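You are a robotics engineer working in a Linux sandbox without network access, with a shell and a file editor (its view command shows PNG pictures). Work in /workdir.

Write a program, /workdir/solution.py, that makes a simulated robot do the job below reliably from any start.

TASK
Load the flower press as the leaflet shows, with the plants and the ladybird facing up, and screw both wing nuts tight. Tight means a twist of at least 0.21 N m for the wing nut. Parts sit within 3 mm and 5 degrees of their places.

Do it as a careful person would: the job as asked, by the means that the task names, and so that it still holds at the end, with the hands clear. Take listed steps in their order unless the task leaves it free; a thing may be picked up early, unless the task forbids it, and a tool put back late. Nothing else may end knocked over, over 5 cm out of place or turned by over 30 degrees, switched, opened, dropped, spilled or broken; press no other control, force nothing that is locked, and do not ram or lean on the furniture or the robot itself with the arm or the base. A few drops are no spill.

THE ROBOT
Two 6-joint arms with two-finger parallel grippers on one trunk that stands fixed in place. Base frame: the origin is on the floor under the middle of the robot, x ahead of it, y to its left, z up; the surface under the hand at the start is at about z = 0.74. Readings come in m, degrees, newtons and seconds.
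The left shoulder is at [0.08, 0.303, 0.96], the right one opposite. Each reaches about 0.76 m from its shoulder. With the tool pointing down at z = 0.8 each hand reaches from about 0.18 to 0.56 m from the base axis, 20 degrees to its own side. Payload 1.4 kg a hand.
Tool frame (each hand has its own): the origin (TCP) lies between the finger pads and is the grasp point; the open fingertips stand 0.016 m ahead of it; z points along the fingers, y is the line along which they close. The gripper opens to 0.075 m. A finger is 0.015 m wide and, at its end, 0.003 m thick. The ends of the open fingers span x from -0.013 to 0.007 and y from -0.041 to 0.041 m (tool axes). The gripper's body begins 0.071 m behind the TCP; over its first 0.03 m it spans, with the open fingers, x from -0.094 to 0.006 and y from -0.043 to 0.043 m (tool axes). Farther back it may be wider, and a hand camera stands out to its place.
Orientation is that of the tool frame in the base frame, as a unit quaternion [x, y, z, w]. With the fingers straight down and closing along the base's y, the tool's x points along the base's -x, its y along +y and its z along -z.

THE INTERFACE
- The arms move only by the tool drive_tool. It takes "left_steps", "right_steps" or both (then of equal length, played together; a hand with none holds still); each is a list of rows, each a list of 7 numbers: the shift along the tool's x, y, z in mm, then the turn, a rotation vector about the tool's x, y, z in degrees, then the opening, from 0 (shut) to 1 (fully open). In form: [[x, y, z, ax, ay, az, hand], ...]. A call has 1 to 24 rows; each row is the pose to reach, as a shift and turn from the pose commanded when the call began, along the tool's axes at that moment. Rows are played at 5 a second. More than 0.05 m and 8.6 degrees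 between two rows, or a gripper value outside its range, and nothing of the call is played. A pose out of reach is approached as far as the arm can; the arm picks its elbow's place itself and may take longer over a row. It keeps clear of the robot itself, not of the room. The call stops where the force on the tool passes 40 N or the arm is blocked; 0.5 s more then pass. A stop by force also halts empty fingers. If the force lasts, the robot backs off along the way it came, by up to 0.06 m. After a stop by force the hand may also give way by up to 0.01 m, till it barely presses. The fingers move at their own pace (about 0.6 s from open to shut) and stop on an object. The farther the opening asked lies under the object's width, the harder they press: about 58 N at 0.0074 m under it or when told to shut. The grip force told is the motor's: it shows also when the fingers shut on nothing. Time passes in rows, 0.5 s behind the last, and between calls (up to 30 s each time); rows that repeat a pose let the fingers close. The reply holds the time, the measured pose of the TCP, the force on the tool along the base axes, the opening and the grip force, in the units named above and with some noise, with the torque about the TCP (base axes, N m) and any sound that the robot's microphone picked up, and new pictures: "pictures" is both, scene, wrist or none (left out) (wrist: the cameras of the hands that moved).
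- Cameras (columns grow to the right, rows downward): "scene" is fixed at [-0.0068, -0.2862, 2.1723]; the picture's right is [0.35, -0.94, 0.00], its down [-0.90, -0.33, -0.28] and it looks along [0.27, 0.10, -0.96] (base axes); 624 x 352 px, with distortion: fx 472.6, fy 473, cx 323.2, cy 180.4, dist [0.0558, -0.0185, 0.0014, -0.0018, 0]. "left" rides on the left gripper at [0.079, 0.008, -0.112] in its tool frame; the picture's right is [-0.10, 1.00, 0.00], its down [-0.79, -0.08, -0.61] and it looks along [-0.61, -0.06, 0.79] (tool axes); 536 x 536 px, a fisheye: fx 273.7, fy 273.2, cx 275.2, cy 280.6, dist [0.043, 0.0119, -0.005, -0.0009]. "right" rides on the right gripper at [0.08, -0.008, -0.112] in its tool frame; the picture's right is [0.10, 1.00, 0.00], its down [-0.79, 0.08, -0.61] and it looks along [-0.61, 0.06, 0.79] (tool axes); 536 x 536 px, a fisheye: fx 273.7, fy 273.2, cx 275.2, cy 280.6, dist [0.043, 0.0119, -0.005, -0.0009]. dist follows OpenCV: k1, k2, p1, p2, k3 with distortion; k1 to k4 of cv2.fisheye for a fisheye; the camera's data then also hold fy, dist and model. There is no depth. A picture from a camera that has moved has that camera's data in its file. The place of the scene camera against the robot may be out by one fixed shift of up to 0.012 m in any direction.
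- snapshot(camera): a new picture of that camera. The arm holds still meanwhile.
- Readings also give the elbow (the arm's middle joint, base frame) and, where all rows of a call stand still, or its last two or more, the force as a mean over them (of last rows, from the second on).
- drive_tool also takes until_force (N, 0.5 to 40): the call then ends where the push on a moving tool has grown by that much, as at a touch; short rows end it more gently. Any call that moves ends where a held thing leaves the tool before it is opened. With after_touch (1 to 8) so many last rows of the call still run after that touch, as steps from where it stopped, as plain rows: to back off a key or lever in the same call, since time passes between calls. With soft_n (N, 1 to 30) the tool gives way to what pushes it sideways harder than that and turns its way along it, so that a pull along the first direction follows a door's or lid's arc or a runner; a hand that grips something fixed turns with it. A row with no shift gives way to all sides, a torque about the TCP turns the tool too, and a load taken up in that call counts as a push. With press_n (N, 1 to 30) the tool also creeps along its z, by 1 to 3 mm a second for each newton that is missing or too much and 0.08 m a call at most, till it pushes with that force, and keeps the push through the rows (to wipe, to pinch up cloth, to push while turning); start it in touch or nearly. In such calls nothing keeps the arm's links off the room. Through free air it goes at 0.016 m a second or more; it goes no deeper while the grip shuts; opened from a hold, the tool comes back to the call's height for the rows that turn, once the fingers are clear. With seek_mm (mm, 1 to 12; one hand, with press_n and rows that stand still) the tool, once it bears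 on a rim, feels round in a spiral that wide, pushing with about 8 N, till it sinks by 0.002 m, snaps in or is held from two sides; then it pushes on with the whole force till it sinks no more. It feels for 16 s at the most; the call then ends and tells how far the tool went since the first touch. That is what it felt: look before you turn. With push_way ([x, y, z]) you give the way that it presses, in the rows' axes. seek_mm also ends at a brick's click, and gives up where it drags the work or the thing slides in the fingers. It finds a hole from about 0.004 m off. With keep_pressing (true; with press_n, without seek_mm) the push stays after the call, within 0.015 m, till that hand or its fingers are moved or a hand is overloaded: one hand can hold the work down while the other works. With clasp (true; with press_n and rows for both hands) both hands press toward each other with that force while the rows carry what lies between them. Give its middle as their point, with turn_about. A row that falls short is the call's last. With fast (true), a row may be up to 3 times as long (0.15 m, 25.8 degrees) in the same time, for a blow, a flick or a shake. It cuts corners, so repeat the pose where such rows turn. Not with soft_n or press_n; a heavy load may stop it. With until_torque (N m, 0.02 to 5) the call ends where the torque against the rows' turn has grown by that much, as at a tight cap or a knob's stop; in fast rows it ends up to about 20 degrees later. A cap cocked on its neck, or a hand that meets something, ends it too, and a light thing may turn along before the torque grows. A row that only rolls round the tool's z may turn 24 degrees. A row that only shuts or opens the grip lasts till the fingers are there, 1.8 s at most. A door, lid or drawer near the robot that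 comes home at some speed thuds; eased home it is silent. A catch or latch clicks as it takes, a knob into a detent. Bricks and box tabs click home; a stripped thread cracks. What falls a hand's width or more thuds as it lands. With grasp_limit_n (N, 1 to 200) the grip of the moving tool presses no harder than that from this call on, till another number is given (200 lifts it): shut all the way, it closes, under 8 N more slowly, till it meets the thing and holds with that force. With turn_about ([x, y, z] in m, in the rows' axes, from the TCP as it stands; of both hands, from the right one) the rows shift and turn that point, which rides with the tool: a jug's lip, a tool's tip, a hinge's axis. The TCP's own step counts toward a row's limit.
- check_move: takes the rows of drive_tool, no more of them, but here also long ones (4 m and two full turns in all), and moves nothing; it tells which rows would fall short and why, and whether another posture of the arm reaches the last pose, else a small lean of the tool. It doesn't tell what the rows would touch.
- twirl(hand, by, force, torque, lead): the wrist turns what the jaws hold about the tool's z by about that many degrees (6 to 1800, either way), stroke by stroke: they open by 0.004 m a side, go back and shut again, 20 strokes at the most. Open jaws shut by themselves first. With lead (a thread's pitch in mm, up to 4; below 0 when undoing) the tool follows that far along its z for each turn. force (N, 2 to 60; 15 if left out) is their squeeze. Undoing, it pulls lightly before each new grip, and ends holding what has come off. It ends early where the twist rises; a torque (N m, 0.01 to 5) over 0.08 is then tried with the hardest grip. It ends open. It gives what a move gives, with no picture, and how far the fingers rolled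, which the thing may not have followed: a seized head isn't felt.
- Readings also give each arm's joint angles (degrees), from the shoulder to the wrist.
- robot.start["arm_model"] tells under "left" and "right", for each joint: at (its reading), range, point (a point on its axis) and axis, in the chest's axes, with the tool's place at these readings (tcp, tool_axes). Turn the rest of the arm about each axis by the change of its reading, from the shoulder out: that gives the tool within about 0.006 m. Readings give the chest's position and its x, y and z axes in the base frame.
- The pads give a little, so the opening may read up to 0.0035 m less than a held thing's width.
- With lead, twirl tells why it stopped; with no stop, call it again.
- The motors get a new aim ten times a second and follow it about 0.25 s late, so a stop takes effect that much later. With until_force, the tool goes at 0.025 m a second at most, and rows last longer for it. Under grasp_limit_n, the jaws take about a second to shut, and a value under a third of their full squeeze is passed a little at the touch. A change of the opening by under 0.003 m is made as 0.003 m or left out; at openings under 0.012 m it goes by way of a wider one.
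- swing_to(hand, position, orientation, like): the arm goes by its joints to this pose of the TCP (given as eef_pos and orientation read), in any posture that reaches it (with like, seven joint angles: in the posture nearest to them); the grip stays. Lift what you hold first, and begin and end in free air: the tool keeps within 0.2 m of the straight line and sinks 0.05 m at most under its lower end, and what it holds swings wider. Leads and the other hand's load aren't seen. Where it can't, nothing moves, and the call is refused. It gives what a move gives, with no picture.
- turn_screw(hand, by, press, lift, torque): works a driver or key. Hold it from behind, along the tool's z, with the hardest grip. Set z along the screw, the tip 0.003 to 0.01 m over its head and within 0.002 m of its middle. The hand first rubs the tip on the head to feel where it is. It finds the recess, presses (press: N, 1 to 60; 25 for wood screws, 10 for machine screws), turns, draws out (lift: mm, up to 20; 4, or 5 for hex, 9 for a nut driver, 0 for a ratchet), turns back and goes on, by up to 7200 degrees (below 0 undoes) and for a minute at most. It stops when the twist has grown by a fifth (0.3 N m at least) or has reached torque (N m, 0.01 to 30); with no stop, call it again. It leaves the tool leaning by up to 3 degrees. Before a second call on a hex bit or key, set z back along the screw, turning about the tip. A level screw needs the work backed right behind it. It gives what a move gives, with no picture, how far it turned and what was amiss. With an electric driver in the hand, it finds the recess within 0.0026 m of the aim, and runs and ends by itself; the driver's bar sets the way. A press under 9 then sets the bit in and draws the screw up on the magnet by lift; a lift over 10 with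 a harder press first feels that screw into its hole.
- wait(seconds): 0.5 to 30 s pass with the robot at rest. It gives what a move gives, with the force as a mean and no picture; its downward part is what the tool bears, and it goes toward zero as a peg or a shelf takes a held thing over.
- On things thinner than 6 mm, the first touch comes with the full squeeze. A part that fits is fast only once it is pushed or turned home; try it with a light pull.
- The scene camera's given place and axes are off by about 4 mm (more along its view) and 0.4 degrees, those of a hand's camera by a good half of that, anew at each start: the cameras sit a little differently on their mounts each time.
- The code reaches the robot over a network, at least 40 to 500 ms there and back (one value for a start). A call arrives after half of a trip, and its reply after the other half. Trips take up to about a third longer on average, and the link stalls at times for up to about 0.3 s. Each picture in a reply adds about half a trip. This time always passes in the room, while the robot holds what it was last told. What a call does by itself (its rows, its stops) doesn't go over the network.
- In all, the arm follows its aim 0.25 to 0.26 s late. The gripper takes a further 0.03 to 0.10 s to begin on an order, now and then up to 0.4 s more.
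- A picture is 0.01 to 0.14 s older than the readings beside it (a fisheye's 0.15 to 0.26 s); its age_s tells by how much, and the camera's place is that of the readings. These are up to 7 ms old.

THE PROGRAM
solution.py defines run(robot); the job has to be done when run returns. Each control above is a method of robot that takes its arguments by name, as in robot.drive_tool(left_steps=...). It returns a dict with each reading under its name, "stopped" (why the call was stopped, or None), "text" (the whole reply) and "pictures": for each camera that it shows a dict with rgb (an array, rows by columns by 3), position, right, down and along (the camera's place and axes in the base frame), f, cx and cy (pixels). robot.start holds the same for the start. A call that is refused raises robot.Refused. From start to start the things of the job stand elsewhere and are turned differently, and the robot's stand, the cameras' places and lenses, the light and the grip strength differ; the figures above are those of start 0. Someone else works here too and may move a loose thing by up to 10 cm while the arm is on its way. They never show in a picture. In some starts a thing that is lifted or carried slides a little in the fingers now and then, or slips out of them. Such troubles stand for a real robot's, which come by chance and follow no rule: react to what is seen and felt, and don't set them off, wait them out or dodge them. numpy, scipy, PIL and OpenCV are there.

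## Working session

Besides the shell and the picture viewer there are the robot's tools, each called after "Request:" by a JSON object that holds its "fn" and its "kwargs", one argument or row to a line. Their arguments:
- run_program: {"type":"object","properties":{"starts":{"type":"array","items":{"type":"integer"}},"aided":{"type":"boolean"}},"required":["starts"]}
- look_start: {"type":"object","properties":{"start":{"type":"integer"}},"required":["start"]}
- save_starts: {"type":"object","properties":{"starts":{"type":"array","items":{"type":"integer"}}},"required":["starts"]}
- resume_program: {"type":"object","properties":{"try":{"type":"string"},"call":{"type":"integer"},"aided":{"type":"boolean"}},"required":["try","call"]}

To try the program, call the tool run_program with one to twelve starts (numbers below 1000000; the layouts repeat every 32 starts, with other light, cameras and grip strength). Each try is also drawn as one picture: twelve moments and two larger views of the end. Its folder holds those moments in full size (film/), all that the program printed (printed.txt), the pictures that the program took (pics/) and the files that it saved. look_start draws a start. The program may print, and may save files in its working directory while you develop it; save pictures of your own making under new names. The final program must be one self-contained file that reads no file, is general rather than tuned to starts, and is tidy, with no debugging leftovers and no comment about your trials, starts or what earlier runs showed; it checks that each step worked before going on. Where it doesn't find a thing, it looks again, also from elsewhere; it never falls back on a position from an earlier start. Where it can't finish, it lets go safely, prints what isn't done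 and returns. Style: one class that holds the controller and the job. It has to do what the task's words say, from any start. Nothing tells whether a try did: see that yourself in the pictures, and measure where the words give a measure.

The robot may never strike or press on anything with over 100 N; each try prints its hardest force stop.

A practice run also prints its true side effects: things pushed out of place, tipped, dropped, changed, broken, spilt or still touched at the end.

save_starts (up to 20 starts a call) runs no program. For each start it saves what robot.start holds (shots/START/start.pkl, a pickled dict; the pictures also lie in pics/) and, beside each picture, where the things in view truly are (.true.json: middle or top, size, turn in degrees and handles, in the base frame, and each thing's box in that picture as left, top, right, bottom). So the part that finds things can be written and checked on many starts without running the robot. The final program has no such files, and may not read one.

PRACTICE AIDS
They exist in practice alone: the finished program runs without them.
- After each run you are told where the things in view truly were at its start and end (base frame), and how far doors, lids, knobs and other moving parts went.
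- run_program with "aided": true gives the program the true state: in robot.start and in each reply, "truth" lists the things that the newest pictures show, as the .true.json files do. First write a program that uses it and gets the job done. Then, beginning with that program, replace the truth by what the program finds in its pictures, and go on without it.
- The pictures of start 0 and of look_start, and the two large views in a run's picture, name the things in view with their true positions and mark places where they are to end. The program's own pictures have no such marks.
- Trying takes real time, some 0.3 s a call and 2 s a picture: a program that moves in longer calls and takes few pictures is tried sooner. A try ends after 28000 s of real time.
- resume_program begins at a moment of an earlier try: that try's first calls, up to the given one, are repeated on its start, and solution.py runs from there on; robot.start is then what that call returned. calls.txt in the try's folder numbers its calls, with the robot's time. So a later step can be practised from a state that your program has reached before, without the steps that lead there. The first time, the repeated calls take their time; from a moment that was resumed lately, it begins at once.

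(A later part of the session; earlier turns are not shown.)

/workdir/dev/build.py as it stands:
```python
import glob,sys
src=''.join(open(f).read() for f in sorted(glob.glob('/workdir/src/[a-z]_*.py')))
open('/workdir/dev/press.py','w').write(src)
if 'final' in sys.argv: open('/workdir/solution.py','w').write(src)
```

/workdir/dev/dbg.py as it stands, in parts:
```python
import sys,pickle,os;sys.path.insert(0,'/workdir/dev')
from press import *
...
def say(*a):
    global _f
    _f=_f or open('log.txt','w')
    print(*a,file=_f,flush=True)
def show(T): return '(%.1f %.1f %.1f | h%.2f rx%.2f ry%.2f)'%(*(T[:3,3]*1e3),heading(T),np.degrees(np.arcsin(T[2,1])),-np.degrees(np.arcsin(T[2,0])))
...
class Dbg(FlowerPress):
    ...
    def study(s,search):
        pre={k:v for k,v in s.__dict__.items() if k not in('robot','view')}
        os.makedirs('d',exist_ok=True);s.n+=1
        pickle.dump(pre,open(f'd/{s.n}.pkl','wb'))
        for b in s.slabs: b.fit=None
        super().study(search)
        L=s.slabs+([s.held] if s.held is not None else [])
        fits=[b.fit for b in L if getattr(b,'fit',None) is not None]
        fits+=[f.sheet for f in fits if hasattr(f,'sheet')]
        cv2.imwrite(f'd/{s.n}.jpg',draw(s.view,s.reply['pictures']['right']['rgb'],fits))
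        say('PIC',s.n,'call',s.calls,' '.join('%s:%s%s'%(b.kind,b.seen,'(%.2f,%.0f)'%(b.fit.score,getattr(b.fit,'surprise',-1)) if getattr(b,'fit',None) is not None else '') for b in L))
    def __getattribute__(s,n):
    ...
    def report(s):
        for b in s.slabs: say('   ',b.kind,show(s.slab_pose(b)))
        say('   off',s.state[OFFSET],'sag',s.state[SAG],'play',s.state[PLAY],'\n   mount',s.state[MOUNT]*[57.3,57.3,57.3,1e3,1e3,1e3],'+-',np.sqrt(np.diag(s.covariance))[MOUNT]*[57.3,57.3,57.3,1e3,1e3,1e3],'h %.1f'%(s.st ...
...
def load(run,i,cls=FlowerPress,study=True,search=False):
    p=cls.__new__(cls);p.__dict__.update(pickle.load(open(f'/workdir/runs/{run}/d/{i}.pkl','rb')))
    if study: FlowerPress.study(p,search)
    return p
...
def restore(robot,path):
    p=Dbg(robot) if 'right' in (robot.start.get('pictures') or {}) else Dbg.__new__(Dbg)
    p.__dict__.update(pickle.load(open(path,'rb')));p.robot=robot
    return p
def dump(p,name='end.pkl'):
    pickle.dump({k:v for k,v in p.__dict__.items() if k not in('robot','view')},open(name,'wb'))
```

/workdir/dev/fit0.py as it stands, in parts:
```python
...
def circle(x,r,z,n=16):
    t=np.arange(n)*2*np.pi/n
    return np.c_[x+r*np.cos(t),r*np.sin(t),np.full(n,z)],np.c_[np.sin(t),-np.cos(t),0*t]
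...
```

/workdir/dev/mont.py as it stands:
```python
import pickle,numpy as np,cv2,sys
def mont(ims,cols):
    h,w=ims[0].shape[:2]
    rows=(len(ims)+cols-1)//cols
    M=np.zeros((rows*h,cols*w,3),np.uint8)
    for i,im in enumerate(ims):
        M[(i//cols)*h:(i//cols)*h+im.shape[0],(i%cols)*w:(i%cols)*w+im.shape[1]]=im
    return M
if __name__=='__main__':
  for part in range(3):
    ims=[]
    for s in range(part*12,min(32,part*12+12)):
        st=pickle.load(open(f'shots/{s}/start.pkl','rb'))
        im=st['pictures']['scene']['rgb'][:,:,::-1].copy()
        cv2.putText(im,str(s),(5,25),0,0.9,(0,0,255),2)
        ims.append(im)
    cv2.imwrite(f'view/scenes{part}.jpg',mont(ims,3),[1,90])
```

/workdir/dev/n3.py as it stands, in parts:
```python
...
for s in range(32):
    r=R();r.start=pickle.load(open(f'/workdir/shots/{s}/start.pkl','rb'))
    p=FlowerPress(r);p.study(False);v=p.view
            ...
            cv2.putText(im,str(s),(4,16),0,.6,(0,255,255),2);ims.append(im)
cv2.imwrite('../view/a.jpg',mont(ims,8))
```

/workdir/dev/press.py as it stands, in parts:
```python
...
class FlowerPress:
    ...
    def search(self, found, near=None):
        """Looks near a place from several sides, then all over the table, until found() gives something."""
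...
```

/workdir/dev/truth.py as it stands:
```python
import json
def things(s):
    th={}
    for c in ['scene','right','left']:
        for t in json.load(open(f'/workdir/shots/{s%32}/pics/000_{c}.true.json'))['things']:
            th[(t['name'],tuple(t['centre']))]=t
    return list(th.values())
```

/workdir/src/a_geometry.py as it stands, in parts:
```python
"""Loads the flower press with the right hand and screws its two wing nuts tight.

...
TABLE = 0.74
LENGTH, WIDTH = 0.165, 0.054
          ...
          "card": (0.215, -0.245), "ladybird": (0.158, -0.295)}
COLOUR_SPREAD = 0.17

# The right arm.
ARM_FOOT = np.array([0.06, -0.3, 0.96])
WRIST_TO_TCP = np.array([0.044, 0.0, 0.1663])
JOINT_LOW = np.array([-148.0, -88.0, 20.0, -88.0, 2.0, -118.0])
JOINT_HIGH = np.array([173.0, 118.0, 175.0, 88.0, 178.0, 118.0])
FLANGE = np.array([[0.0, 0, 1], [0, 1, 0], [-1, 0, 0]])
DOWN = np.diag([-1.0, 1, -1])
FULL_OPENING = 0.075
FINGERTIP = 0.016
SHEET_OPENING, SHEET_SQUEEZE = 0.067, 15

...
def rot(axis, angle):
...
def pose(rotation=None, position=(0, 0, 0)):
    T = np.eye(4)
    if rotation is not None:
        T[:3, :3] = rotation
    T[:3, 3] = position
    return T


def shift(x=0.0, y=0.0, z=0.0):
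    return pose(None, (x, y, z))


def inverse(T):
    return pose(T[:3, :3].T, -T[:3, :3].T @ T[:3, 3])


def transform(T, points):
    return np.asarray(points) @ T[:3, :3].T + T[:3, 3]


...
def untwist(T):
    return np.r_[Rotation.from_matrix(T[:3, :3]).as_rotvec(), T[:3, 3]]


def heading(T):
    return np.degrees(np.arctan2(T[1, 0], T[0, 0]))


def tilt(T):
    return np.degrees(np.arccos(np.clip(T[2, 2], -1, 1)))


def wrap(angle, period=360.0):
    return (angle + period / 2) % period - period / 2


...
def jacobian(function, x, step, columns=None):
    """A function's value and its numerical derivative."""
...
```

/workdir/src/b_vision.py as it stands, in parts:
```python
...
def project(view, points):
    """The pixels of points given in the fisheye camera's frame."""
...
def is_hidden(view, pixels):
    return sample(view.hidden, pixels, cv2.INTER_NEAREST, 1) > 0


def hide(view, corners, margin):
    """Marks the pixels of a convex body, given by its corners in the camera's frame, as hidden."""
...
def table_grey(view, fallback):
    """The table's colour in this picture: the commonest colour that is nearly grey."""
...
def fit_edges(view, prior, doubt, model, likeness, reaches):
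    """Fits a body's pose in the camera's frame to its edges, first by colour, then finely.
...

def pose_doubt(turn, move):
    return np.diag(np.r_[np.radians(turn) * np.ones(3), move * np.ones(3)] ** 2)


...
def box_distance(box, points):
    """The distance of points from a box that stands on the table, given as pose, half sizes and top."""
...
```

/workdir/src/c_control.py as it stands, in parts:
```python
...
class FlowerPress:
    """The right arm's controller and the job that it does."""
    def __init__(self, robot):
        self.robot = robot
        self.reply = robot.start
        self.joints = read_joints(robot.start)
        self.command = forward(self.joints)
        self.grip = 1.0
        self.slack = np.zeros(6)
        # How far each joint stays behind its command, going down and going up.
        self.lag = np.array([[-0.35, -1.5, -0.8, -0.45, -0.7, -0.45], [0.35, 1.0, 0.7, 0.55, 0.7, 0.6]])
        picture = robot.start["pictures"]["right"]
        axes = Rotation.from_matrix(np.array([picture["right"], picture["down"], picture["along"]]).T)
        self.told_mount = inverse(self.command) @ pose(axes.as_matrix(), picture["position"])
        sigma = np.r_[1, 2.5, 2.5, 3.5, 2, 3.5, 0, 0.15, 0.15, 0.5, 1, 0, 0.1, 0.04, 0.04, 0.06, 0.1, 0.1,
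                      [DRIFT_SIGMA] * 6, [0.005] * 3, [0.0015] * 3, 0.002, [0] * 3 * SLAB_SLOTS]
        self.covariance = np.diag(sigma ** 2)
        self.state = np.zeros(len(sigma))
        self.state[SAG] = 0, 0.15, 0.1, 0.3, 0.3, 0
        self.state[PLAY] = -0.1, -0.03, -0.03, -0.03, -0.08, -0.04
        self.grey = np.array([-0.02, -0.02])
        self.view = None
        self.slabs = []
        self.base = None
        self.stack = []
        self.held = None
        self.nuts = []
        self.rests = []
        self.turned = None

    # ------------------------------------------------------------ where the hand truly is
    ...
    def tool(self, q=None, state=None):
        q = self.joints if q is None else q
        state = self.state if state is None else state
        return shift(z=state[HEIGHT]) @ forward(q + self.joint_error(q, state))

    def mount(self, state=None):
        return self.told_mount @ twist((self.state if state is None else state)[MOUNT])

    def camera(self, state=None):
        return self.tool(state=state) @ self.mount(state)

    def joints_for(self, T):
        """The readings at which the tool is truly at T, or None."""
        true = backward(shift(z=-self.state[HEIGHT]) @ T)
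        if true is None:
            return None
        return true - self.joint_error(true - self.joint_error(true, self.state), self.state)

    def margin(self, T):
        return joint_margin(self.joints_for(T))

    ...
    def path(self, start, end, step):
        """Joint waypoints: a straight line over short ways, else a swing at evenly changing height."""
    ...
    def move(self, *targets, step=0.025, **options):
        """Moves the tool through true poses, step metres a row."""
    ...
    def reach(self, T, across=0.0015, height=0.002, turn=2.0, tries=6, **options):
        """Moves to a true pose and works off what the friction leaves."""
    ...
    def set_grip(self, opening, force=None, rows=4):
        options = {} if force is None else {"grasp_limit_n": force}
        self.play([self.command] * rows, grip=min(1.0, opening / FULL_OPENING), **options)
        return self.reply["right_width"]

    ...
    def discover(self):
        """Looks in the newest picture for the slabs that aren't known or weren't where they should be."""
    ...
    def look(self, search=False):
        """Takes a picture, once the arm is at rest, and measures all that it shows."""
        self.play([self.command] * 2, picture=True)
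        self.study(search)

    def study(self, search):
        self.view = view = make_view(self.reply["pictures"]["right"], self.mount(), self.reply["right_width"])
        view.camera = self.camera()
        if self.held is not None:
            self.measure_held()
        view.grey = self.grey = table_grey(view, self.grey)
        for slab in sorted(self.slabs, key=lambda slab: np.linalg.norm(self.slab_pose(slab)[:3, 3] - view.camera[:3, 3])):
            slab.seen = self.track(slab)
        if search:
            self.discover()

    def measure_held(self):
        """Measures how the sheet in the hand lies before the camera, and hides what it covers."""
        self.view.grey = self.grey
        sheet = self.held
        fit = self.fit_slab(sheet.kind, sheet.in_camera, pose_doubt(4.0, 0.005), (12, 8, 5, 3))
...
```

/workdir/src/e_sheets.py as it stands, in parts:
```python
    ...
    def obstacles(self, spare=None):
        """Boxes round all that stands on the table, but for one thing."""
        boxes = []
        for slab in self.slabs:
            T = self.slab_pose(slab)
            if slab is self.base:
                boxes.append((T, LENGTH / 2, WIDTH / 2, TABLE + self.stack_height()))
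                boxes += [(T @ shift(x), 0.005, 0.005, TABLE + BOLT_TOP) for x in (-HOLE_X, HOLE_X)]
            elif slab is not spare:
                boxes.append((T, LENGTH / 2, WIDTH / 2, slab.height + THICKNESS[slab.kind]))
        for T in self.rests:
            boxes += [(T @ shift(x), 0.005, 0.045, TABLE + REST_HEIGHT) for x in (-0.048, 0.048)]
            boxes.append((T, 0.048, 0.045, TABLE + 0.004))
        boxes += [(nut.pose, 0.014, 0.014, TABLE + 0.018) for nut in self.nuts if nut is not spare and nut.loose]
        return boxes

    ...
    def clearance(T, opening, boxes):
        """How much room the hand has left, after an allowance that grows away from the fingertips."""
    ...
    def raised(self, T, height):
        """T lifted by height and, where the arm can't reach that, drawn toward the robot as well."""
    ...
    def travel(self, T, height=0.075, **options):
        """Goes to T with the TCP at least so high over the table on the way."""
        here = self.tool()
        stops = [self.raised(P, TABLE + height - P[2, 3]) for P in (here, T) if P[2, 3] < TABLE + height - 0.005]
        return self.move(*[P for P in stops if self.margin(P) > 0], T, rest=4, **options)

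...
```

View /workdir/view/a.jpg

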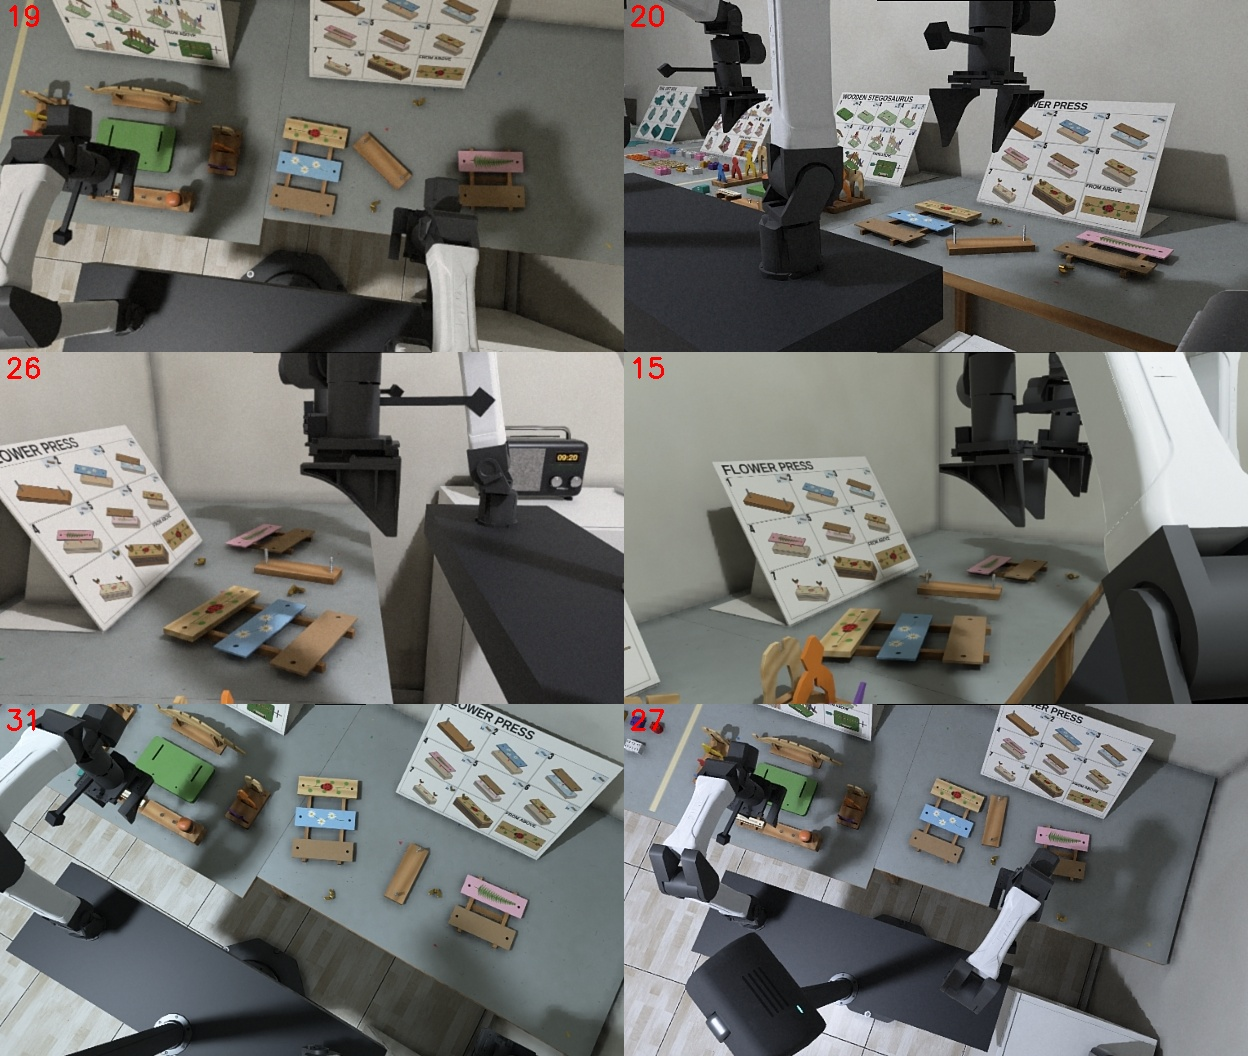

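```bash
cd /workdir && python - <<'E'
s=open('src/a_geometry.py').read()
s=s.replace('''COLOUR_SPREAD = 0.17
''','''COLOUR_SPREAD = 0.17
# A wing nut's frame lies under its hub, with x along the wings. WING is one wing's outline in x and z.
HUB_RADIUS, HUB_HEIGHT, WING_SPAN, WING_GRIP = 0.0069, 0.0085, 0.033, 0.0133
WING = np.array([(6.2, 0.8), (9.7, 2.3), (16.4, 10.9), (16.1, 15.7), (14.6, 17.9), (11.4, 18), (9, 16.9), (5.2, 8.6)]) / 1000
NUT_PARTS = [np.array([(HUB_RADIUS * np.cos(a), HUB_RADIUS * np.sin(a), z)
                       for a in np.arange(16) * np.pi / 8 for z in (0, HUB_HEIGHT)]),
             *(np.array([(side * x, y, z) for x, z in WING for y in (-0.0011, 0.0011)]) for side in (-1, 1))]
NUT_POINTS, NUT_MIDDLE = np.concatenate(NUT_PARTS), np.array([0, 0, 0.009])
''')
open('src/a_geometry.py','w').write(s)
s=open('src/b_vision.py').read()
s=s.replace('''def pose_doubt(turn, move):''','''def brass_likeness(view):
    red, blue = np.moveaxis(view.colour - view.grey, 2, 0)
    hue = red / np.maximum(-blue, 0.1)
    return (np.clip((-blue - 0.28) / 0.27, 0, 1) * np.clip((0.27 - abs(hue - 0.32)) / 0.12, 0, 1)).astype(np.float32)


def nut_outline(eye, fine=True):
    """Edge points of a wing nut's silhouette as seen from eye."""
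    sight = (NUT_MIDDLE - eye) / np.linalg.norm(NUT_MIDDLE - eye)
    across = np.linalg.svd(sight[None])[2][1:]

    def flatten(points):
        return (1000 * (points - eye) @ across.T / ((points - eye) @ sight)[:, None]).astype(np.float32)

    hulls = [part[cv2.convexHull(flatten(part), returnPoints=False)[:, 0]] for part in NUT_PARTS]
    edges = []
    for hull in hulls:
        sides = np.roll(hull, -1, axis=0) - hull
        lengths = np.linalg.norm(np.cross(sides, sight), axis=1) + 1e-9
        marks = np.arange(0.0005, lengths.sum(), 0.001)
        k = np.searchsorted(np.cumsum(lengths), marks)
        points = hull[k] + sides[k] * (1 - (np.cumsum(lengths)[k] - marks) / lengths[k])[:, None]
        along = sides[k] / np.linalg.norm(sides[k], axis=1, keepdims=True)
        outward = np.cross(along, sight)
        outward *= np.sign(((points - hull.mean(0)) * outward).sum(1))[:, None]
        others = [flatten(other) for other in hulls if other is not hull]
        free = [all(cv2.pointPolygonTest(other, tuple(map(float, u)), True) < -2 for other in others)
                for u in flatten(points)]
        edges.append(np.c_[points, along, outward, np.full(len(k), 0.45)][free])
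    return edges


def nut_rests():
    """The ways in which a wing nut can lie on a table, as poses about its middle."""
    rests = []
    for tipped, roll, turns in ((0, 0, 180), (90, -18, 360), (90, 0, 360), (90, 18, 360), (121, 0, 360), (180, 0, 180)):
        for angle in range(0, turns, 12):
            R = rot("z", angle) @ rot("x", tipped) @ rot("z", roll)
            rests.append(pose(R, [*-(R @ NUT_MIDDLE)[:2], -(NUT_POINTS @ R[2]).min()]))
    return rests


def nut_match(view, T, slide=False):
    """How well a nut at T, in the camera's frame, covers the brass round it, and by how many pixels it is off."""
    parts = [project(view, transform(T, part)) for part in NUT_PARTS]
    corner = np.round(parts[0].mean(0)).astype(int) - 64
    size = np.ptp(np.concatenate(parts), axis=0).max()

    def draw(offset):
        mask = np.zeros((128, 128), np.uint8)
        for part in parts:
            cv2.fillConvexPoly(mask, cv2.convexHull(np.round((part + offset - corner) * 16).astype(np.int32)), 1, shift=4)
        return mask

    window = np.s_[corner[1] + 200:corner[1] + 328, corner[0] + 200:corner[0] + 328]
    brass, shown = view.brass_border[window], view.shown_border[window]
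    if brass.shape != (128, 128):
        return 0.0, np.zeros(2)
    mask, offset = draw(0) * shown, np.zeros(2)
    near = brass * cv2.dilate(mask, np.ones((int(size / 5) * 2 + 1,) * 2, np.uint8)) * shown
    if slide and mask.any() and near.any():
        centres = [np.array([m["m10"], m["m01"]]) / m["m00"] for m in map(cv2.moments, (near, mask))]
        offset = centres[0] - centres[1]
        mask = draw(offset) * shown
    both = (near * mask).sum()
    return both / max(near.sum() + mask.sum() - both, 1), offset


def ray(view, pixel):
    """The direction of a pixel in the camera's frame."""
    flat = (pixel - view.centre) / view.focal
    angles = np.linspace(0, 1.4, 50)
    radii = angles * np.polyval([*view.dist[::-1], 1], angles ** 2)
    angle = np.interp(np.linalg.norm(flat), radii, angles)
    return np.array([*flat * np.sin(angle) / max(np.linalg.norm(flat), 1e-9), np.cos(angle)])


def fit_nut(view, T, doubt, reaches=(4, 3)):
    """Fits a nut near the pose T in the camera's frame; doubt is about the nut's middle."""
    lever = np.eye(6)
    lever[3, 1], lever[4, 0] = -NUT_MIDDLE[2], NUT_MIDDLE[2]
    fit = fit_edges(view, T, lever @ doubt @ lever.T, nut_outline, view.brass, reaches)
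    fit.match = nut_match(view, fit.pose)[0]
    return fit


def brass_spots(view):
    """Where on the table there are nut-sized patches of brass."""
    mask = cv2.morphologyEx((view.brass > 0.4).astype(np.uint8), cv2.MORPH_CLOSE, np.ones((5, 5), np.uint8))
    _, _, stats, centres = cv2.connectedComponentsWithStats(mask * (1 - view.hidden))
    eye, spots = view.camera[:3, 3], []
    for stat, centre in zip(stats[1:], centres[1:]):
        way = view.camera[:3, :3] @ ray(view, centre)
        distance = (TABLE + 0.008 - eye[2]) / min(way[2], -0.01)
        scale = distance / view.focal[0]
        if way[2] < -0.45 and distance < 0.42 and 6e-5 < stat[4] * scale ** 2 < 6e-4 and 0.013 < stat[2:4].max() * scale < 0.05:
            spots.append(eye + distance * way)
    return spots


def lying_nut(view, spot):
    """Fits a nut that lies on the table near a spot, trying every way in which it can lie."""
    to_camera, guesses = inverse(view.camera), []
    scale = np.linalg.norm(spot - view.camera[:3, 3]) / view.focal[0]
    slope = jacobian(lambda xy: project(view, transform(to_camera, [*xy, spot[2]])), spot[:2].copy(), scale)[1]
    for rest in NUT_RESTS:
        T = shift(*spot[:2], TABLE) @ rest
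        score, offset = nut_match(view, to_camera @ T, slide=True)
        guesses.append((score, shift(*np.linalg.solve(slope, offset)) @ T))
    fits = []
    for _, T in sorted(guesses, key=lambda guess: -guess[0])[:5]:
        axes = np.kron(np.eye(2), T[:3, :3].T)
        doubt = axes @ pose_doubt([2, 2, 12], [0.003, 0.003, 0.001]) @ axes.T
        doubt[2, 2] += np.radians(8) ** 2
        fits.append(fit_nut(view, to_camera @ T, doubt, (3,)))
    return max(fits, key=lambda fit: fit.match + 0.5 * fit.score)


def pose_doubt(turn, move):''')
s=s.replace('''def nut_match(view''','''NUT_RESTS = nut_rests()


def nut_match(view''')
s=s.replace('''def nut_outline(eye''','''def mark_brass(view):
    view.brass = brass_likeness(view)
    view.brass_border, view.shown_border = np.pad(view.brass, 200), np.pad(1 - view.hidden, 200)


def nut_outline(eye''')
open('src/b_vision.py','w').write(s)
E
python dev/build.py; cat > dev/n4.py <<'E'
from dbg import *
from mont import mont
import json,time
from truth import things
class R: pass
ims=[]
def crop(p,f,tag,S=3,H=30):
    v=p.view;rgb=np.pad(np.asarray(p.reply['pictures']['right']['rgb']),((H,H),(H,H),(0,0)))
    x,y=np.clip(np.round(project(v,transform(f.pose,NUT_MIDDLE))).astype(int),0,535)
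    im=cv2.resize(np.ascontiguousarray(rgb[y:y+2*H,x:x+2*H,::-1]),None,fx=S,fy=S,interpolation=cv2.INTER_CUBIC)
    for u,g in zip(project(v,transform(f.pose,f.edges[:,:3])),f.good): cv2.circle(im,tuple(np.round((u-[x-H,y-H]+.5)*S-.5).astype(int)),0,(255,0,0) if g else (0,0,255),-1)
    cv2.putText(im,tag,(2,12),0,.42,(0,255,255),1);return im
if __name__=='__main__':
  for s in range(32):
    r=R();r.start=pickle.load(open(f'/workdir/shots/{s}/start.pkl','rb'))
    p=FlowerPress(r);p.study(False);p.study(True);v=p.view;mark_brass(v)
    N=[t for t in things(s) if t['name']=='wing nut']
    for sp in brass_spots(v):
        t0=time.time();f=lying_nut(v,sp);T=v.camera@f.pose;m=transform(T,NUT_MIDDLE)
        n=min(N,key=lambda t:np.linalg.norm(t['centre']-m));d=np.linalg.norm(n['centre']-m)
        yaw=np.degrees(np.arctan2(T[0,2],-T[1,2]))
        print(s,'d%.0f'%(d*1e3),'dist %.2f'%np.linalg.norm(f.pose[:3,3]),'match %.2f score %.2f'%(f.match,f.score),'tilt %.0f roll %.0f dyaw %.0f'%(tilt(T),np.degrees(np.arcsin(T[2,0])),wrap(yaw-n['yaw'])),'%.2fs'%(time.time()-t0),'' if d<.04 else 'FALSE %s'%m)
        ims.append(crop(p,f,'%d %.2f %.2f %s'%(s,f.match,f.score,'' if d<.04 else 'F')))
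  cv2.imwrite('../view/a.jpg',mont(ims,8))
E
cd dev && python n4.py
```

```text
0 d7 dist 0.37 match 0.86 score 0.97 tilt 89 roll -3 dyaw -5 0.09s 
1 d7 dist 0.39 match 0.82 score 0.92 tilt 88 roll 7 dyaw -8 0.09s 
1 d10 dist 0.37 match 0.70 score 0.92 tilt 90 roll -4 dyaw -3 0.09s 
5 d8 dist 0.39 match 0.62 score 0.94 tilt 90 roll -1 dyaw 4 0.09s 
7 d10 dist 0.35 match 0.62 score 0.94 tilt 90 roll 3 dyaw -3 0.11s 
7 d5 dist 0.38 match 0.71 score 0.84 tilt 91 roll -8 dyaw 1 0.09s 
11 d3 dist 0.37 match 0.63 score 0.92 tilt 88 roll 6 dyaw 2 0.09s 
11 d2 dist 0.42 match 0.58 score 0.99 tilt 90 roll 3 dyaw -1 0.09s 
12 d1 dist 0.42 match 0.61 score 0.93 tilt 91 roll -4 dyaw -1 0.09s 
15 d5 dist 0.34 match 0.69 score 0.90 tilt 90 roll -4 dyaw -6 0.09s 
16 d4 dist 0.37 match 0.69 score 0.93 tilt 88 roll 7 dyaw 4 0.09s 
17 d3 dist 0.39 match 0.53 score 0.84 tilt 91 roll 8 dyaw 5 0.09s 
19 d15 dist 0.40 match 0.59 score 0.91 tilt 90 roll 1 dyaw 5 0.09s 
21 d5 dist 0.35 match 0.69 score 0.86 tilt 89 roll -10 dyaw -3 0.13s 
21 d7 dist 0.36 match 0.68 score 0.82 tilt 88 roll -5 dyaw -6 0.09s 
24 d3 dist 0.35 match 0.82 score 0.97 tilt 92 roll 4 dyaw 2 0.09s 
24 d9 dist 0.35 match 0.72 score 0.97 tilt 90 roll 4 dyaw 1 0.09s 
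25 d7 dist 0.40 match 0.74 score 0.92 tilt 91 roll 2 dyaw -2 0.09s 
26 d16 dist 0.42 match 0.58 score 0.83 tilt 89 roll 3 dyaw 3 0.09s 
```

View /workdir/view/a.jpg

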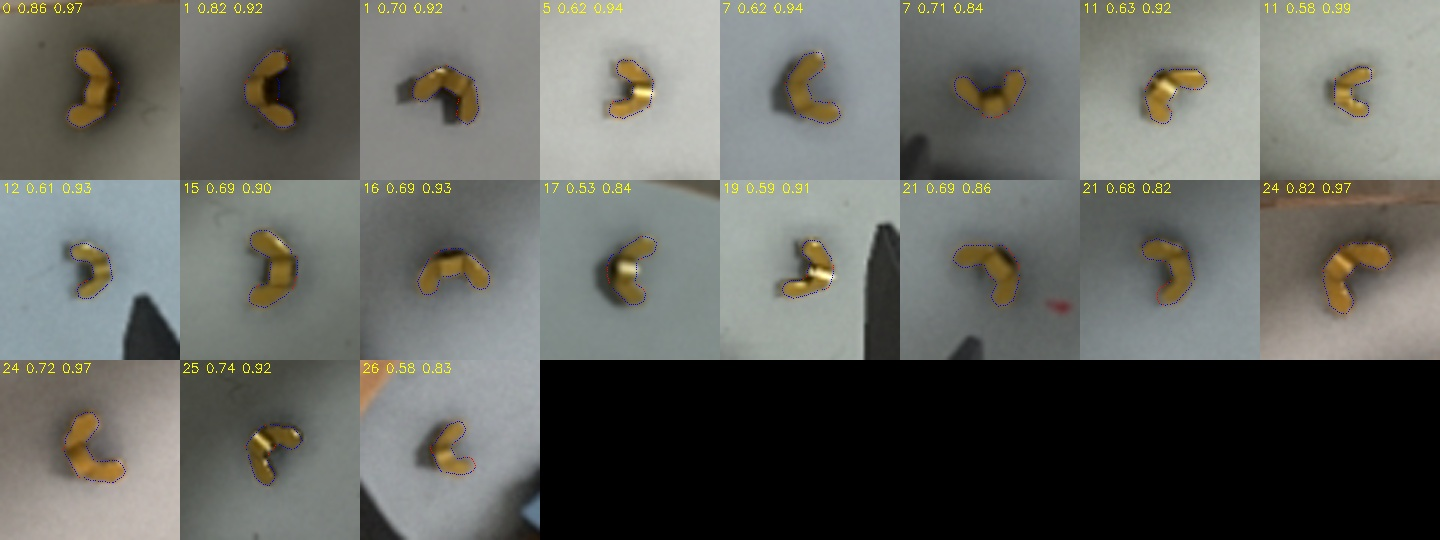

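```bash
cd /workdir && cat > dev/n5.py <<'E'
from n4 import *
import glob
rows=[]
for run in sys.argv[1:]:
  for fn in sorted(glob.glob(f'/workdir/runs/{run}/d/*.pkl'),key=lambda f:int(os.path.basename(f)[:-4])):
    i=os.path.basename(fn)[:-4]
    p=load(run,i);v=p.view;mark_brass(v)
    for sp in brass_spots(v):
        f=lying_nut(v,sp);T=v.camera@f.pose;m=transform(T,NUT_MIDDLE)
        rows.append((f.match,crop(p,f,'%s %.2f %.2f t%.0f'%(i,f.match,f.score,tilt(T)),2,30),m))
        if '018' in run: print(i,m*1e3,'match %.2f score %.2f'%(f.match,f.score),'tilt %.0f roll %.0f yaw %.0f'%(tilt(T),np.degrees(np.arcsin(T[2,0])),np.degrees(np.arctan2(T[0,2],-T[1,2]))))
rows.sort(key=lambda r:r[0]);print(len(rows))
cv2.imwrite('../view/a.jpg',mont([r[1] for r in rows][:120],12))
E
cd dev && python n5.py 017_start0 017_start9 018_start0
```

```text
36 [ 310.14 -558.47  746.53] match 0.86 score 0.89 tilt 89 roll -5 yaw -16
37 [ 318.98 -610.19  746.75] match 0.88 score 0.96 tilt 88 roll -18 yaw 5
38 [ 319.03 -610.97  746.67] match 0.91 score 1.00 tilt 88 roll -19 yaw 5
39 [ 318.70 -611.66  746.37] match 0.89 score 0.99 tilt 88 roll -20 yaw 4
40 [ 318.20 -612.18  746.39] match 0.89 score 0.97 tilt 88 roll -18 yaw 5
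41 [ 320.10 -610.41  746.93] match 0.91 score 0.73 tilt 88 roll -18 yaw 5
42 [ 319.56 -610.20  746.47] match 0.92 score 0.85 tilt 88 roll -17 yaw 6
44 [ 322.33 -611.48  747.20] match 0.79 score 0.94 tilt 90 roll -16 yaw 6
45 [ 318.45 -610.89  746.24] match 0.83 score 0.97 tilt 88 roll -19 yaw 5
46 [ 319.31 -610.92  746.38] match 0.84 score 0.97 tilt 88 roll -20 yaw 4
81
```

View /workdir/view/a.jpg

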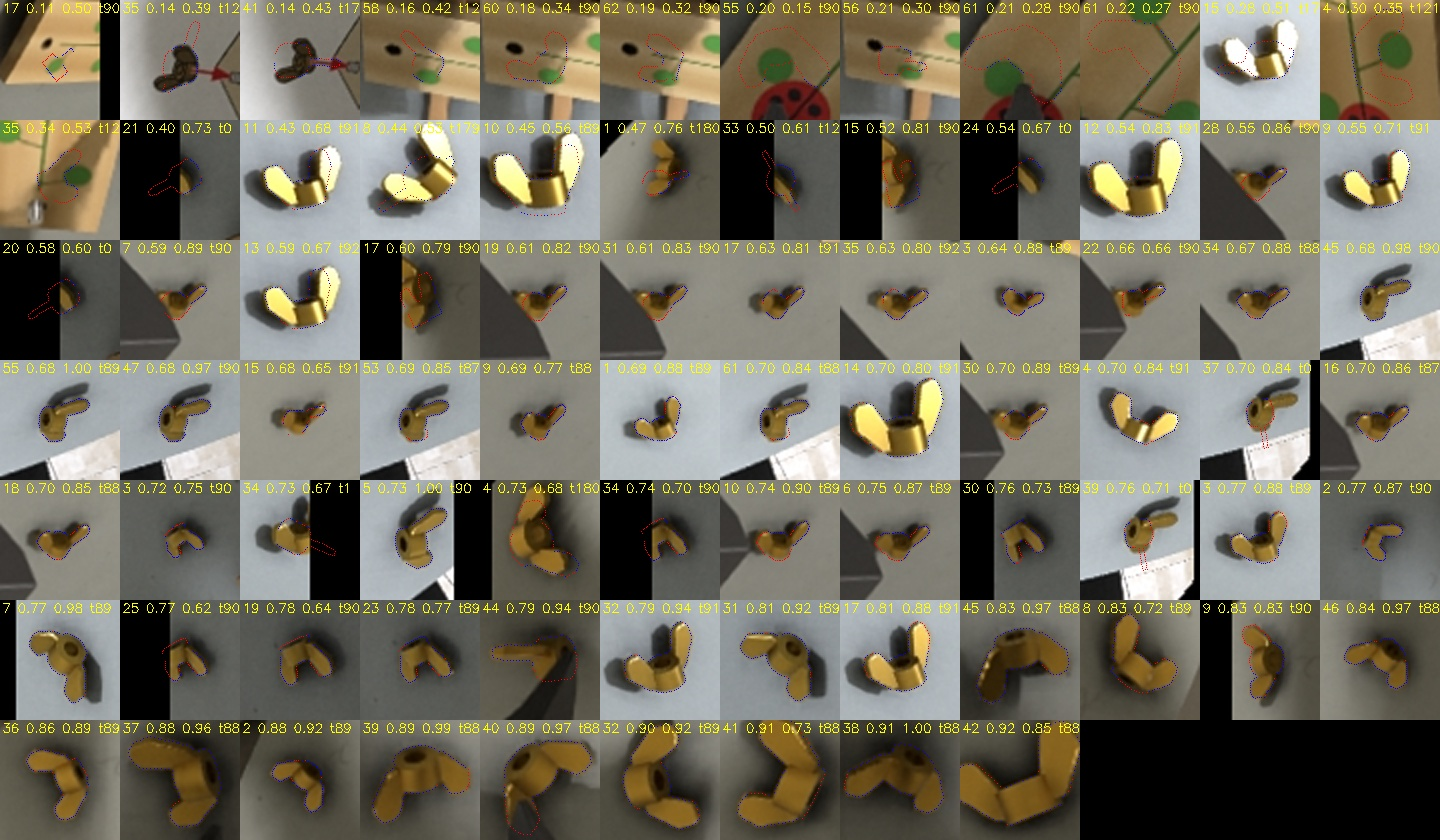

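```bash
cd /workdir && python - <<'E'
s=open('src/b_vision.py').read()
old=s[s.index("def brass_likeness(view):"):s.index("def nut_outline(eye")]
new='''def mark_brass(view):
    """Adds to a view how much each pixel looks like brass, whether dull or washed out by glare."""
    red, blue = np.moveaxis(view.colour - view.grey, 2, 0)
    hue = red / np.maximum(-blue, 0.1)
    dull = np.clip((-blue - 0.28) / 0.27, 0, 1) * np.clip((0.27 - abs(hue - 0.32)) / 0.12, 0, 1)
    r, g, b = np.moveaxis(view.image, 2, 0)
    glare = np.clip((r - 225) / 15, 0, 1) * np.clip((g - b - 8) / 12, 0, 1) * np.clip((0.5 * (g - b) - (r - g)) / 6, 0, 1)
    view.brass = np.maximum(dull, glare).astype(np.float32)
    view.brass_border, view.shown_border = np.pad(view.brass, 200), np.pad(1 - view.hidden, 200)


'''
s=s.replace(old,new)
old=s[s.index("def brass_spots(view):"):s.index("def lying_nut(view, spot):")]
new='''def brass_spots(view, level):
    """Where nut-sized patches of brass would lie if they lay on a level plane."""
    mask = cv2.morphologyEx((view.brass > 0.4).astype(np.uint8), cv2.MORPH_CLOSE, np.ones((5, 5), np.uint8))
    _, _, stats, centres = cv2.connectedComponentsWithStats(mask * (1 - view.hidden))
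    eye, spots = view.camera[:3, 3], []
    for stat, centre in zip(stats[1:], centres[1:]):
        way = view.camera[:3, :3] @ ray(view, centre)
        distance = (level + 0.008 - eye[2]) / min(way[2], -0.01)
        scale = distance / view.focal[0]
        if (way[2] < -0.45 and distance < 0.42 and 6e-5 < stat[4] * scale ** 2 < 6e-4
                and 0.013 < stat[2:4].max() * scale < 0.05):
            spots.append(eye + distance * way)
    return spots


'''
s=s.replace(old,new)
s=s.replace('"""Fits a nut that lies on the table near a spot, trying every way in which it can lie."""','"""Fits a nut whose middle is near a spot, trying every way in which it can lie."""')
s=s.replace("T = shift(*spot[:2], TABLE) @ rest","T = shift(*spot - [0, 0, 0.008]) @ rest")
open('src/b_vision.py','w').write(s)

s=open('src/c_control.py').read()
s=s.replace('''        if self.held is not None:
            self.measure_held()
        view.grey = self.grey = table_grey(view, self.grey)
''','''        view.grey = self.grey
        mark_brass(view)
        if self.held is not None:
            self.measure_held_nut() if self.held.kind == "nut" else self.measure_held_sheet()
        view.grey = self.grey = table_grey(view, self.grey)
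''')
s=s.replace('''        if search:
            self.discover()

    def measure_held(self):
        """Measures how the sheet in the hand lies before the camera, and hides what it covers."""
        self.view.grey = self.grey
''','''        if search:
            self.discover()
            self.spot_nuts()

    def measure_held_sheet(self):
        """Measures how the sheet in the hand lies before the camera, and hides what it covers."""
''')
s=s.replace('''        self.rests = []
''','''        self.rests = []
        self.footprints = []
''')
open('src/c_control.py','w').write(s)
s=open('src/e_sheets.py').read()
s=s.replace('''        boxes += [(nut.pose, 0.014, 0.014, TABLE + 0.018) for nut in self.nuts if nut is not spare and nut.loose]
''','''        for nut in self.nuts:
            if nut is not spare:
                middle = transform(nut.pose, NUT_MIDDLE)
                boxes.append((pose(rot("z", heading(nut.pose)), (*middle[:2], 0)), WING_SPAN / 2, 0.01, middle[2] + 0.009))
''')
open('src/e_sheets.py','w').write(s)
E
cat > src/f_nuts.py <<'E'

    # ------------------------------------------------------------ finding nuts

    def spot_nuts(self):
        """Updates the list of loose nuts from the newest picture."""
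        view = self.view
        mark_brass(view)
        eye = view.camera[:3, 3]
        for nut in self.nuts:
            points = transform(inverse(view.camera) @ nut.pose, NUT_POINTS)
            shown = not is_hidden(view, project(view, points)).any() and 0 < points[:, 2].min() < 0.3
            nut.seen = False if shown else None
        for spot in brass_spots(view, TABLE):
            fit = lying_nut(view, spot)
            T = view.camera @ fit.pose
            if fit.match < 0.45 or fit.score < 0.6 or fit.seen.mean() < 0.9:
                continue
            known = [nut for nut in self.nuts if np.linalg.norm(transform(nut.pose, NUT_MIDDLE) - spot) < 0.018]
            nut = known[0] if known else SimpleNamespace(kind="nut", eye=eye, sure=False)
            self.nuts += [] if known else [nut]
            nut.pose, nut.fit, nut.seen, nut.misses = T, fit, True, 0
            nut.sure = nut.sure or np.linalg.norm(eye - nut.eye) > 0.05 or np.linalg.norm(eye - spot) < 0.2
        for nut in self.nuts:
            nut.misses += nut.seen is False
        self.nuts = [nut for nut in self.nuts if nut.misses < (2 if nut.sure else 1)]

    def measure_held_nut(self):
        """Measures how the nut in the hand lies before the camera, and hides what it covers."""
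        nut = self.held
        fits = [fit_nut(self.view, nut.in_camera @ shift(z=WING_GRIP) @ pose(rot("x", swing)) @ shift(z=-WING_GRIP),
                        pose_doubt([10, 4, 4], 0.002)) for swing in (0, -20, 20)]
        nut.fit = max(fits, key=lambda fit: fit.match + 0.5 * fit.score)
        nut.seen = nut.fit.match > 0.4 and nut.fit.score > 0.55
        if nut.seen:
            nut.in_camera = nut.fit.pose
        for part in NUT_PARTS:
            hide(self.view, transform(nut.in_camera, part), 2)

    # ------------------------------------------------------------ handling nuts

    @staticmethod
    def nut_grip(T, flip, lean):
        """The tool pose that pinches the wing tips of a nut at T, leaning about the line between them."""
        R = rot("z", heading(T) + 90 + flip) @ rot("y", lean) @ DOWN
        point = transform(T, [0, 0, WING_GRIP])
        tips = np.array([(x, 0, FINGERTIP) for x in (0.001, -0.008)]) @ R.T
        floor = transform(T, NUT_POINTS)[:, 2].min()
        for depth in np.arange(0.008, 0, -0.0005):
            position = point - R @ [-0.0035 - 0.25 * depth, 0, FINGERTIP - depth]
            if position[2] + tips[:, 2].min() > floor:
                break
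        return pose(R, position)

    def can_reach(self, T, opening, boxes):
        """Whether the hand can come down to T and work there."""
        return (self.margin(T) > 4 and self.margin(shift(z=0.02) @ T) > 1
                and self.clearance(shift(z=0.002) @ T, opening, boxes) > 0)

    def free_spots(self, boxes):
        """Places among the parts, so surely on the table, that have room round them, the roomiest first."""
        hull = cv2.convexHull(np.float32(self.footprints))
        spots = np.array([(x, y, TABLE) for x in np.arange(0.24, 0.56, 0.02) for y in np.arange(-0.6, 0, 0.02)
                          if cv2.pointPolygonTest(hull, (x, y), True) > 0.015])
        room = np.min([box_distance(box, spots) for box in boxes], axis=0)
        merit = np.minimum(room, 0.07) - 0.3 * abs(np.hypot(*(spots - ARM_FOOT)[:, :2].T) - 0.36)
        chosen = []
        for k in np.argsort(-merit):
            if room[k] > 0.03 and all(np.linalg.norm(spots[k] - other) > 0.045 for other in chosen):
                chosen.append(spots[k])
        return chosen[:8]

    def plan_righting(self, T, boxes, spots):
        """A grip on a nut at T and a pose to let go at, from which it settles with its wings up."""
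        side = np.sign(np.cross(T[:3, 2], [0, 0, 1]) @ T[:3, 0])
        tipped = tilt(T)
        for left, lean, flip in itertools.product((10, 20, 28), (40, -30, 35, -25, 45, 30, -20), (0, 180)):
            grasp = self.nut_grip(T, flip, lean)
            if grasp[:2, 2] @ T[:2, 2] > 0 or not self.can_reach(grasp, NUT_OPENING, boxes):
                continue
            wings = rot("z", heading(T))
            righted = wings @ rot("x", side * min(tipped - left, 90 - left)) @ wings.T @ T[:3, :3]
            options = []
            for spot, turn in itertools.product(spots, range(0, 360, 20)):
                R = rot("z", turn) @ righted
                place = pose(R, spot - [0, 0, (NUT_POINTS @ R[2]).min()]) @ inverse(T) @ grasp
                if self.margin(place) > 10 and self.can_reach(place, NUT_OPENING, boxes):
                    options.append((abs(self.joints_for(place) - self.joints_for(grasp)).sum(), place))
                if len(options) > 12:
                    break
            if options:
                return SimpleNamespace(flip=flip, lean=lean, place=min(options, key=lambda option: option[0])[1])
        return None

    def plan_transfer(self, T, boxes, spots):
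        """A grip on a nut at T and a pose that sets it down, lying as before, where it is easy to handle."""
        middle = transform(T, NUT_MIDDLE)
        floor = transform(T, NUT_POINTS)[:, 2].min()
        for lean, flip in itertools.product((0, -10, 10, -20, 20, -30, 30, 40), (0, 180)):
            grasp = self.nut_grip(T, flip, lean)
            if not self.can_reach(grasp, NUT_OPENING, boxes):
                continue
            for spot, turn in itertools.product(spots[:4], range(0, 360, 30)):
                carry = pose(rot("z", turn), spot) @ shift(-middle[0], -middle[1], -floor)
                if (self.margin(carry @ grasp) > 8 and self.can_reach(carry @ grasp, NUT_OPENING, boxes)
                        and (tilt(T) < 20 or self.plan_righting(carry @ T, boxes, spots[:3]))):
                    return SimpleNamespace(flip=flip, lean=lean, place=carry @ grasp)
        return None

    def pick_nut(self, nut, flip, lean):
        """Pinches a nut by its wing tips and lifts it; tells whether it is in the hand."""
        planned = nut.pose
        above = self.raised(self.nut_grip(planned, flip, lean), 0.025)
        self.travel(above, grip=NUT_OPENING / FULL_OPENING)
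        self.look(search=True)
        if nut.seen and nut.pose[:2, 0] @ planned[:2, 0] < 0:
            nut.pose = nut.pose @ pose(rot("z", 180))
        if not nut.seen or np.linalg.norm(untwist(inverse(planned) @ nut.pose) / np.repeat([0.4, 0.012], 3)) > 1:
            return False
        grasp = self.nut_grip(nut.pose, flip, lean)
        if self.margin(grasp) < 1:
            return False
        self.reach(grasp, 0.0015, 0.0012, 3, step=0.005)
        nut.in_camera = inverse(self.camera()) @ nut.pose
        if abs(self.set_grip(0, NUT_SQUEEZE, 7) - WING_SPAN) > 0.005:
            self.set_grip(NUT_OPENING)
            self.move(above, step=0.01)
            return False
        self.held = nut
        self.nuts = [other for other in self.nuts if other is not nut]
        self.move(self.raised(self.tool(), 0.02), step=0.006)
        self.look()
        return True

    def holds_nut(self):
        return abs(self.reply["right_width"] - WING_SPAN) < 0.005

    def let_go(self, opening):
        self.set_grip(opening)
        self.held = None
        self.move(self.raised(self.tool(), 0.03), step=0.008, rest=4)

    def put_nut_down(self, place):
        """Sets the held nut down so that it just touches the table, and lets go."""
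        if self.travel(self.raised(place, 0.02)) and self.holds_nut():
            self.look()
            lowest = transform(place @ self.mount() @ self.held.in_camera, NUT_POINTS)[:, 2].min()
            self.reach(shift(z=TABLE - lowest) @ place, 0.005, 0.001, 4, step=0.004)
        self.let_go(NUT_OPENING)
E
sed -i 's/^SHEET_OPENING, SHEET_SQUEEZE = 0.067, 15/SHEET_OPENING, SHEET_SQUEEZE = 0.067, 15\nNUT_OPENING, NUT_SQUEEZE = 0.048, 20/' src/a_geometry.py
python dev/build.py
python - <<'E'
s=open('/workdir/dev/dbg.py').read()
s=s.replace("L=s.slabs+([s.held]","L=s.slabs+[n for n in s.nuts if search and n.seen]+([s.held]")
s=s.replace("getattr(b.fit,'surprise',-1))","getattr(b.fit,'surprise',100*getattr(b.fit,'match',-.01)))")
s=s.replace("TRACE={","TRACE={'pick_nut','put_nut_down','plan_transfer',")
s=s.replace("        for b in s.slabs: say(","        for b in s.nuts: say('    nut',shown(b.pose),b.sure,b.misses)\n        for b in s.slabs: say(")
s=s.replace("def draw(","def shown(T): return '(%.1f %.1f %.1f | h%.1f tilt %.1f roll %.1f)'%(*(T[:3,3]*1e3),heading(T),tilt(T),np.degrees(np.arcsin(T[2,0])))\ndef draw(")
s=s.replace("        say('PIC',","        if s.held is not None and s.held.kind=='nut': say('   in tool',shown(pose(DOWN)@s.mount()@s.held.in_camera),'world',shown(s.camera()@s.held.in_camera))\n        say('PIC',")
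open('/workdir/dev/dbg.py','w').write(s)
E
sed -i 's/brass_spots(v)/brass_spots(v,TABLE)/' dev/n4.py dev/n5.py
cat > solution.py <<'E'
import sys;sys.path.insert(0,'/workdir/dev')
from dbg import *
import traceback,time
def run(robot):
    p=restore(robot,'/workdir/runs/018_start0/end.pkl')
    p.verbose=True
    p.footprints=[transform(T,[x*LENGTH/2,y*WIDTH/2,0])[:2] for T in p.rests for x in(-1,1) for y in(-1,1)]
    try:
        p.search(lambda: sum(n.sure for n in p.nuts)>=2);p.report()
        for k in range(4):
            nut=min(p.nuts,key=lambda n:n.pose[1,3])
            if tilt(nut.pose)<20: break
            boxes=p.obstacles(nut);spots=p.free_spots(boxes);t=time.time()
            plan=p.plan_righting(nut.pose,boxes,spots) or p.plan_transfer(nut.pose,boxes,spots)
            say('plan',plan.flip,plan.lean,show(plan.place@pose(DOWN)),time.time()-t)
            if p.pick_nut(nut,plan.flip,plan.lean):
                p.put_nut_down(plan.place)
                p.look(search=True)
            p.report()
    except Exception:
        say(traceback.format_exc());print(traceback.format_exc()[-300:])
    p.report();dump(p);print(p.stack,p.calls,p.n)
E
```

```text
(no output)
```

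Request:
{"fn": "resume_program", "kwargs": {
  "try": "018_start0",
  "call": 193
}}

```text
start 0: the program ran to its end; ended at 634 s after 65 calls; force stops 0; side effects: none; picture: runs/019_start0/film.png
truly, at the start (base frame, m): flower press base middle [0.423, -0.284, 0.762], turned 166.0 degrees; daisy blotter middle [0.424, -0.038, 0.753], turned -100.0 degrees; corrugated card middle [0.411, -0.466, 0.754], turned -79.0 degrees; fern blotter middle [0.5, -0.449, 0.753], turned -79.0 degrees; corrugated card middle [0.335, -0.022, 0.754], turned -100.0 degrees; ladybird board middle [0.512, -0.054, 0.756], turned -100.0 degrees; wing nut middle [0.588, -0.135, 0.747], turned -91.0 degrees; wing nut middle [0.302, -0.557, 0.747], turned -14.0 degrees; stubby screwdriver middle [0.283, 0.271, 0.792], turned 86.0 degrees; cross screw middle [0.283, 0.33, 0.752], turned 110.0 degrees; cross screw middle [0.283, 0.37, 0.752], turned 90.0 degrees; fittings stand middle [0.283, 0.379, 0.758], turned -90.0 degrees; name plate middle [0.283, 0.475, 0.762], turned -90.0 degrees; dinosaur stand middle [0.414, 0.42, 0.748], turned -90.0 degrees; orange rib middle [0.428, 0.185, 0.793], turned 0.0 degrees; tail spike piece middle [0.382, 0.185, 0.768], turned 0.0 degrees
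truly, at the end (base frame, m): flower press base middle [0.424, -0.283, 0.762], turned 166.0 degrees; daisy blotter middle [0.423, -0.283, 0.755], turned 165.0 degrees; corrugated card middle [0.425, -0.283, 0.759], turned 165.0 degrees; fern blotter middle [0.424, -0.283, 0.762], turned 166.0 degrees; corrugated card middle [0.423, -0.283, 0.766], turned 166.0 degrees; ladybird board middle [0.424, -0.283, 0.772], turned 166.0 degrees; wing nut middle [0.373, -0.202, 0.749], turned -7.0 degrees; wing nut middle [0.355, -0.136, 0.746], turned -72.0 degrees; stubby screwdriver middle [0.283, 0.271, 0.792], turned 86.0 degrees; drying rest middle [0.424, -0.038, 0.746], turned -100.0 degrees; cross screw middle [0.283, 0.33, 0.752], turned 110.0 degrees; cross screw middle [0.283, 0.37, 0.752], turned 90.0 degrees; fittings stand middle [0.283, 0.379, 0.758], turned -90.0 degrees; name plate middle [0.283, 0.475, 0.762], turned -90.0 degrees; dinosaur stand middle [0.414, 0.42, 0.748], turned -90.0 degrees; orange rib middle [0.428, 0.185, 0.793], turned 0.0 degrees
['daisy', 'card', 'fern', 'card', 'ladybird'] 258 62
```

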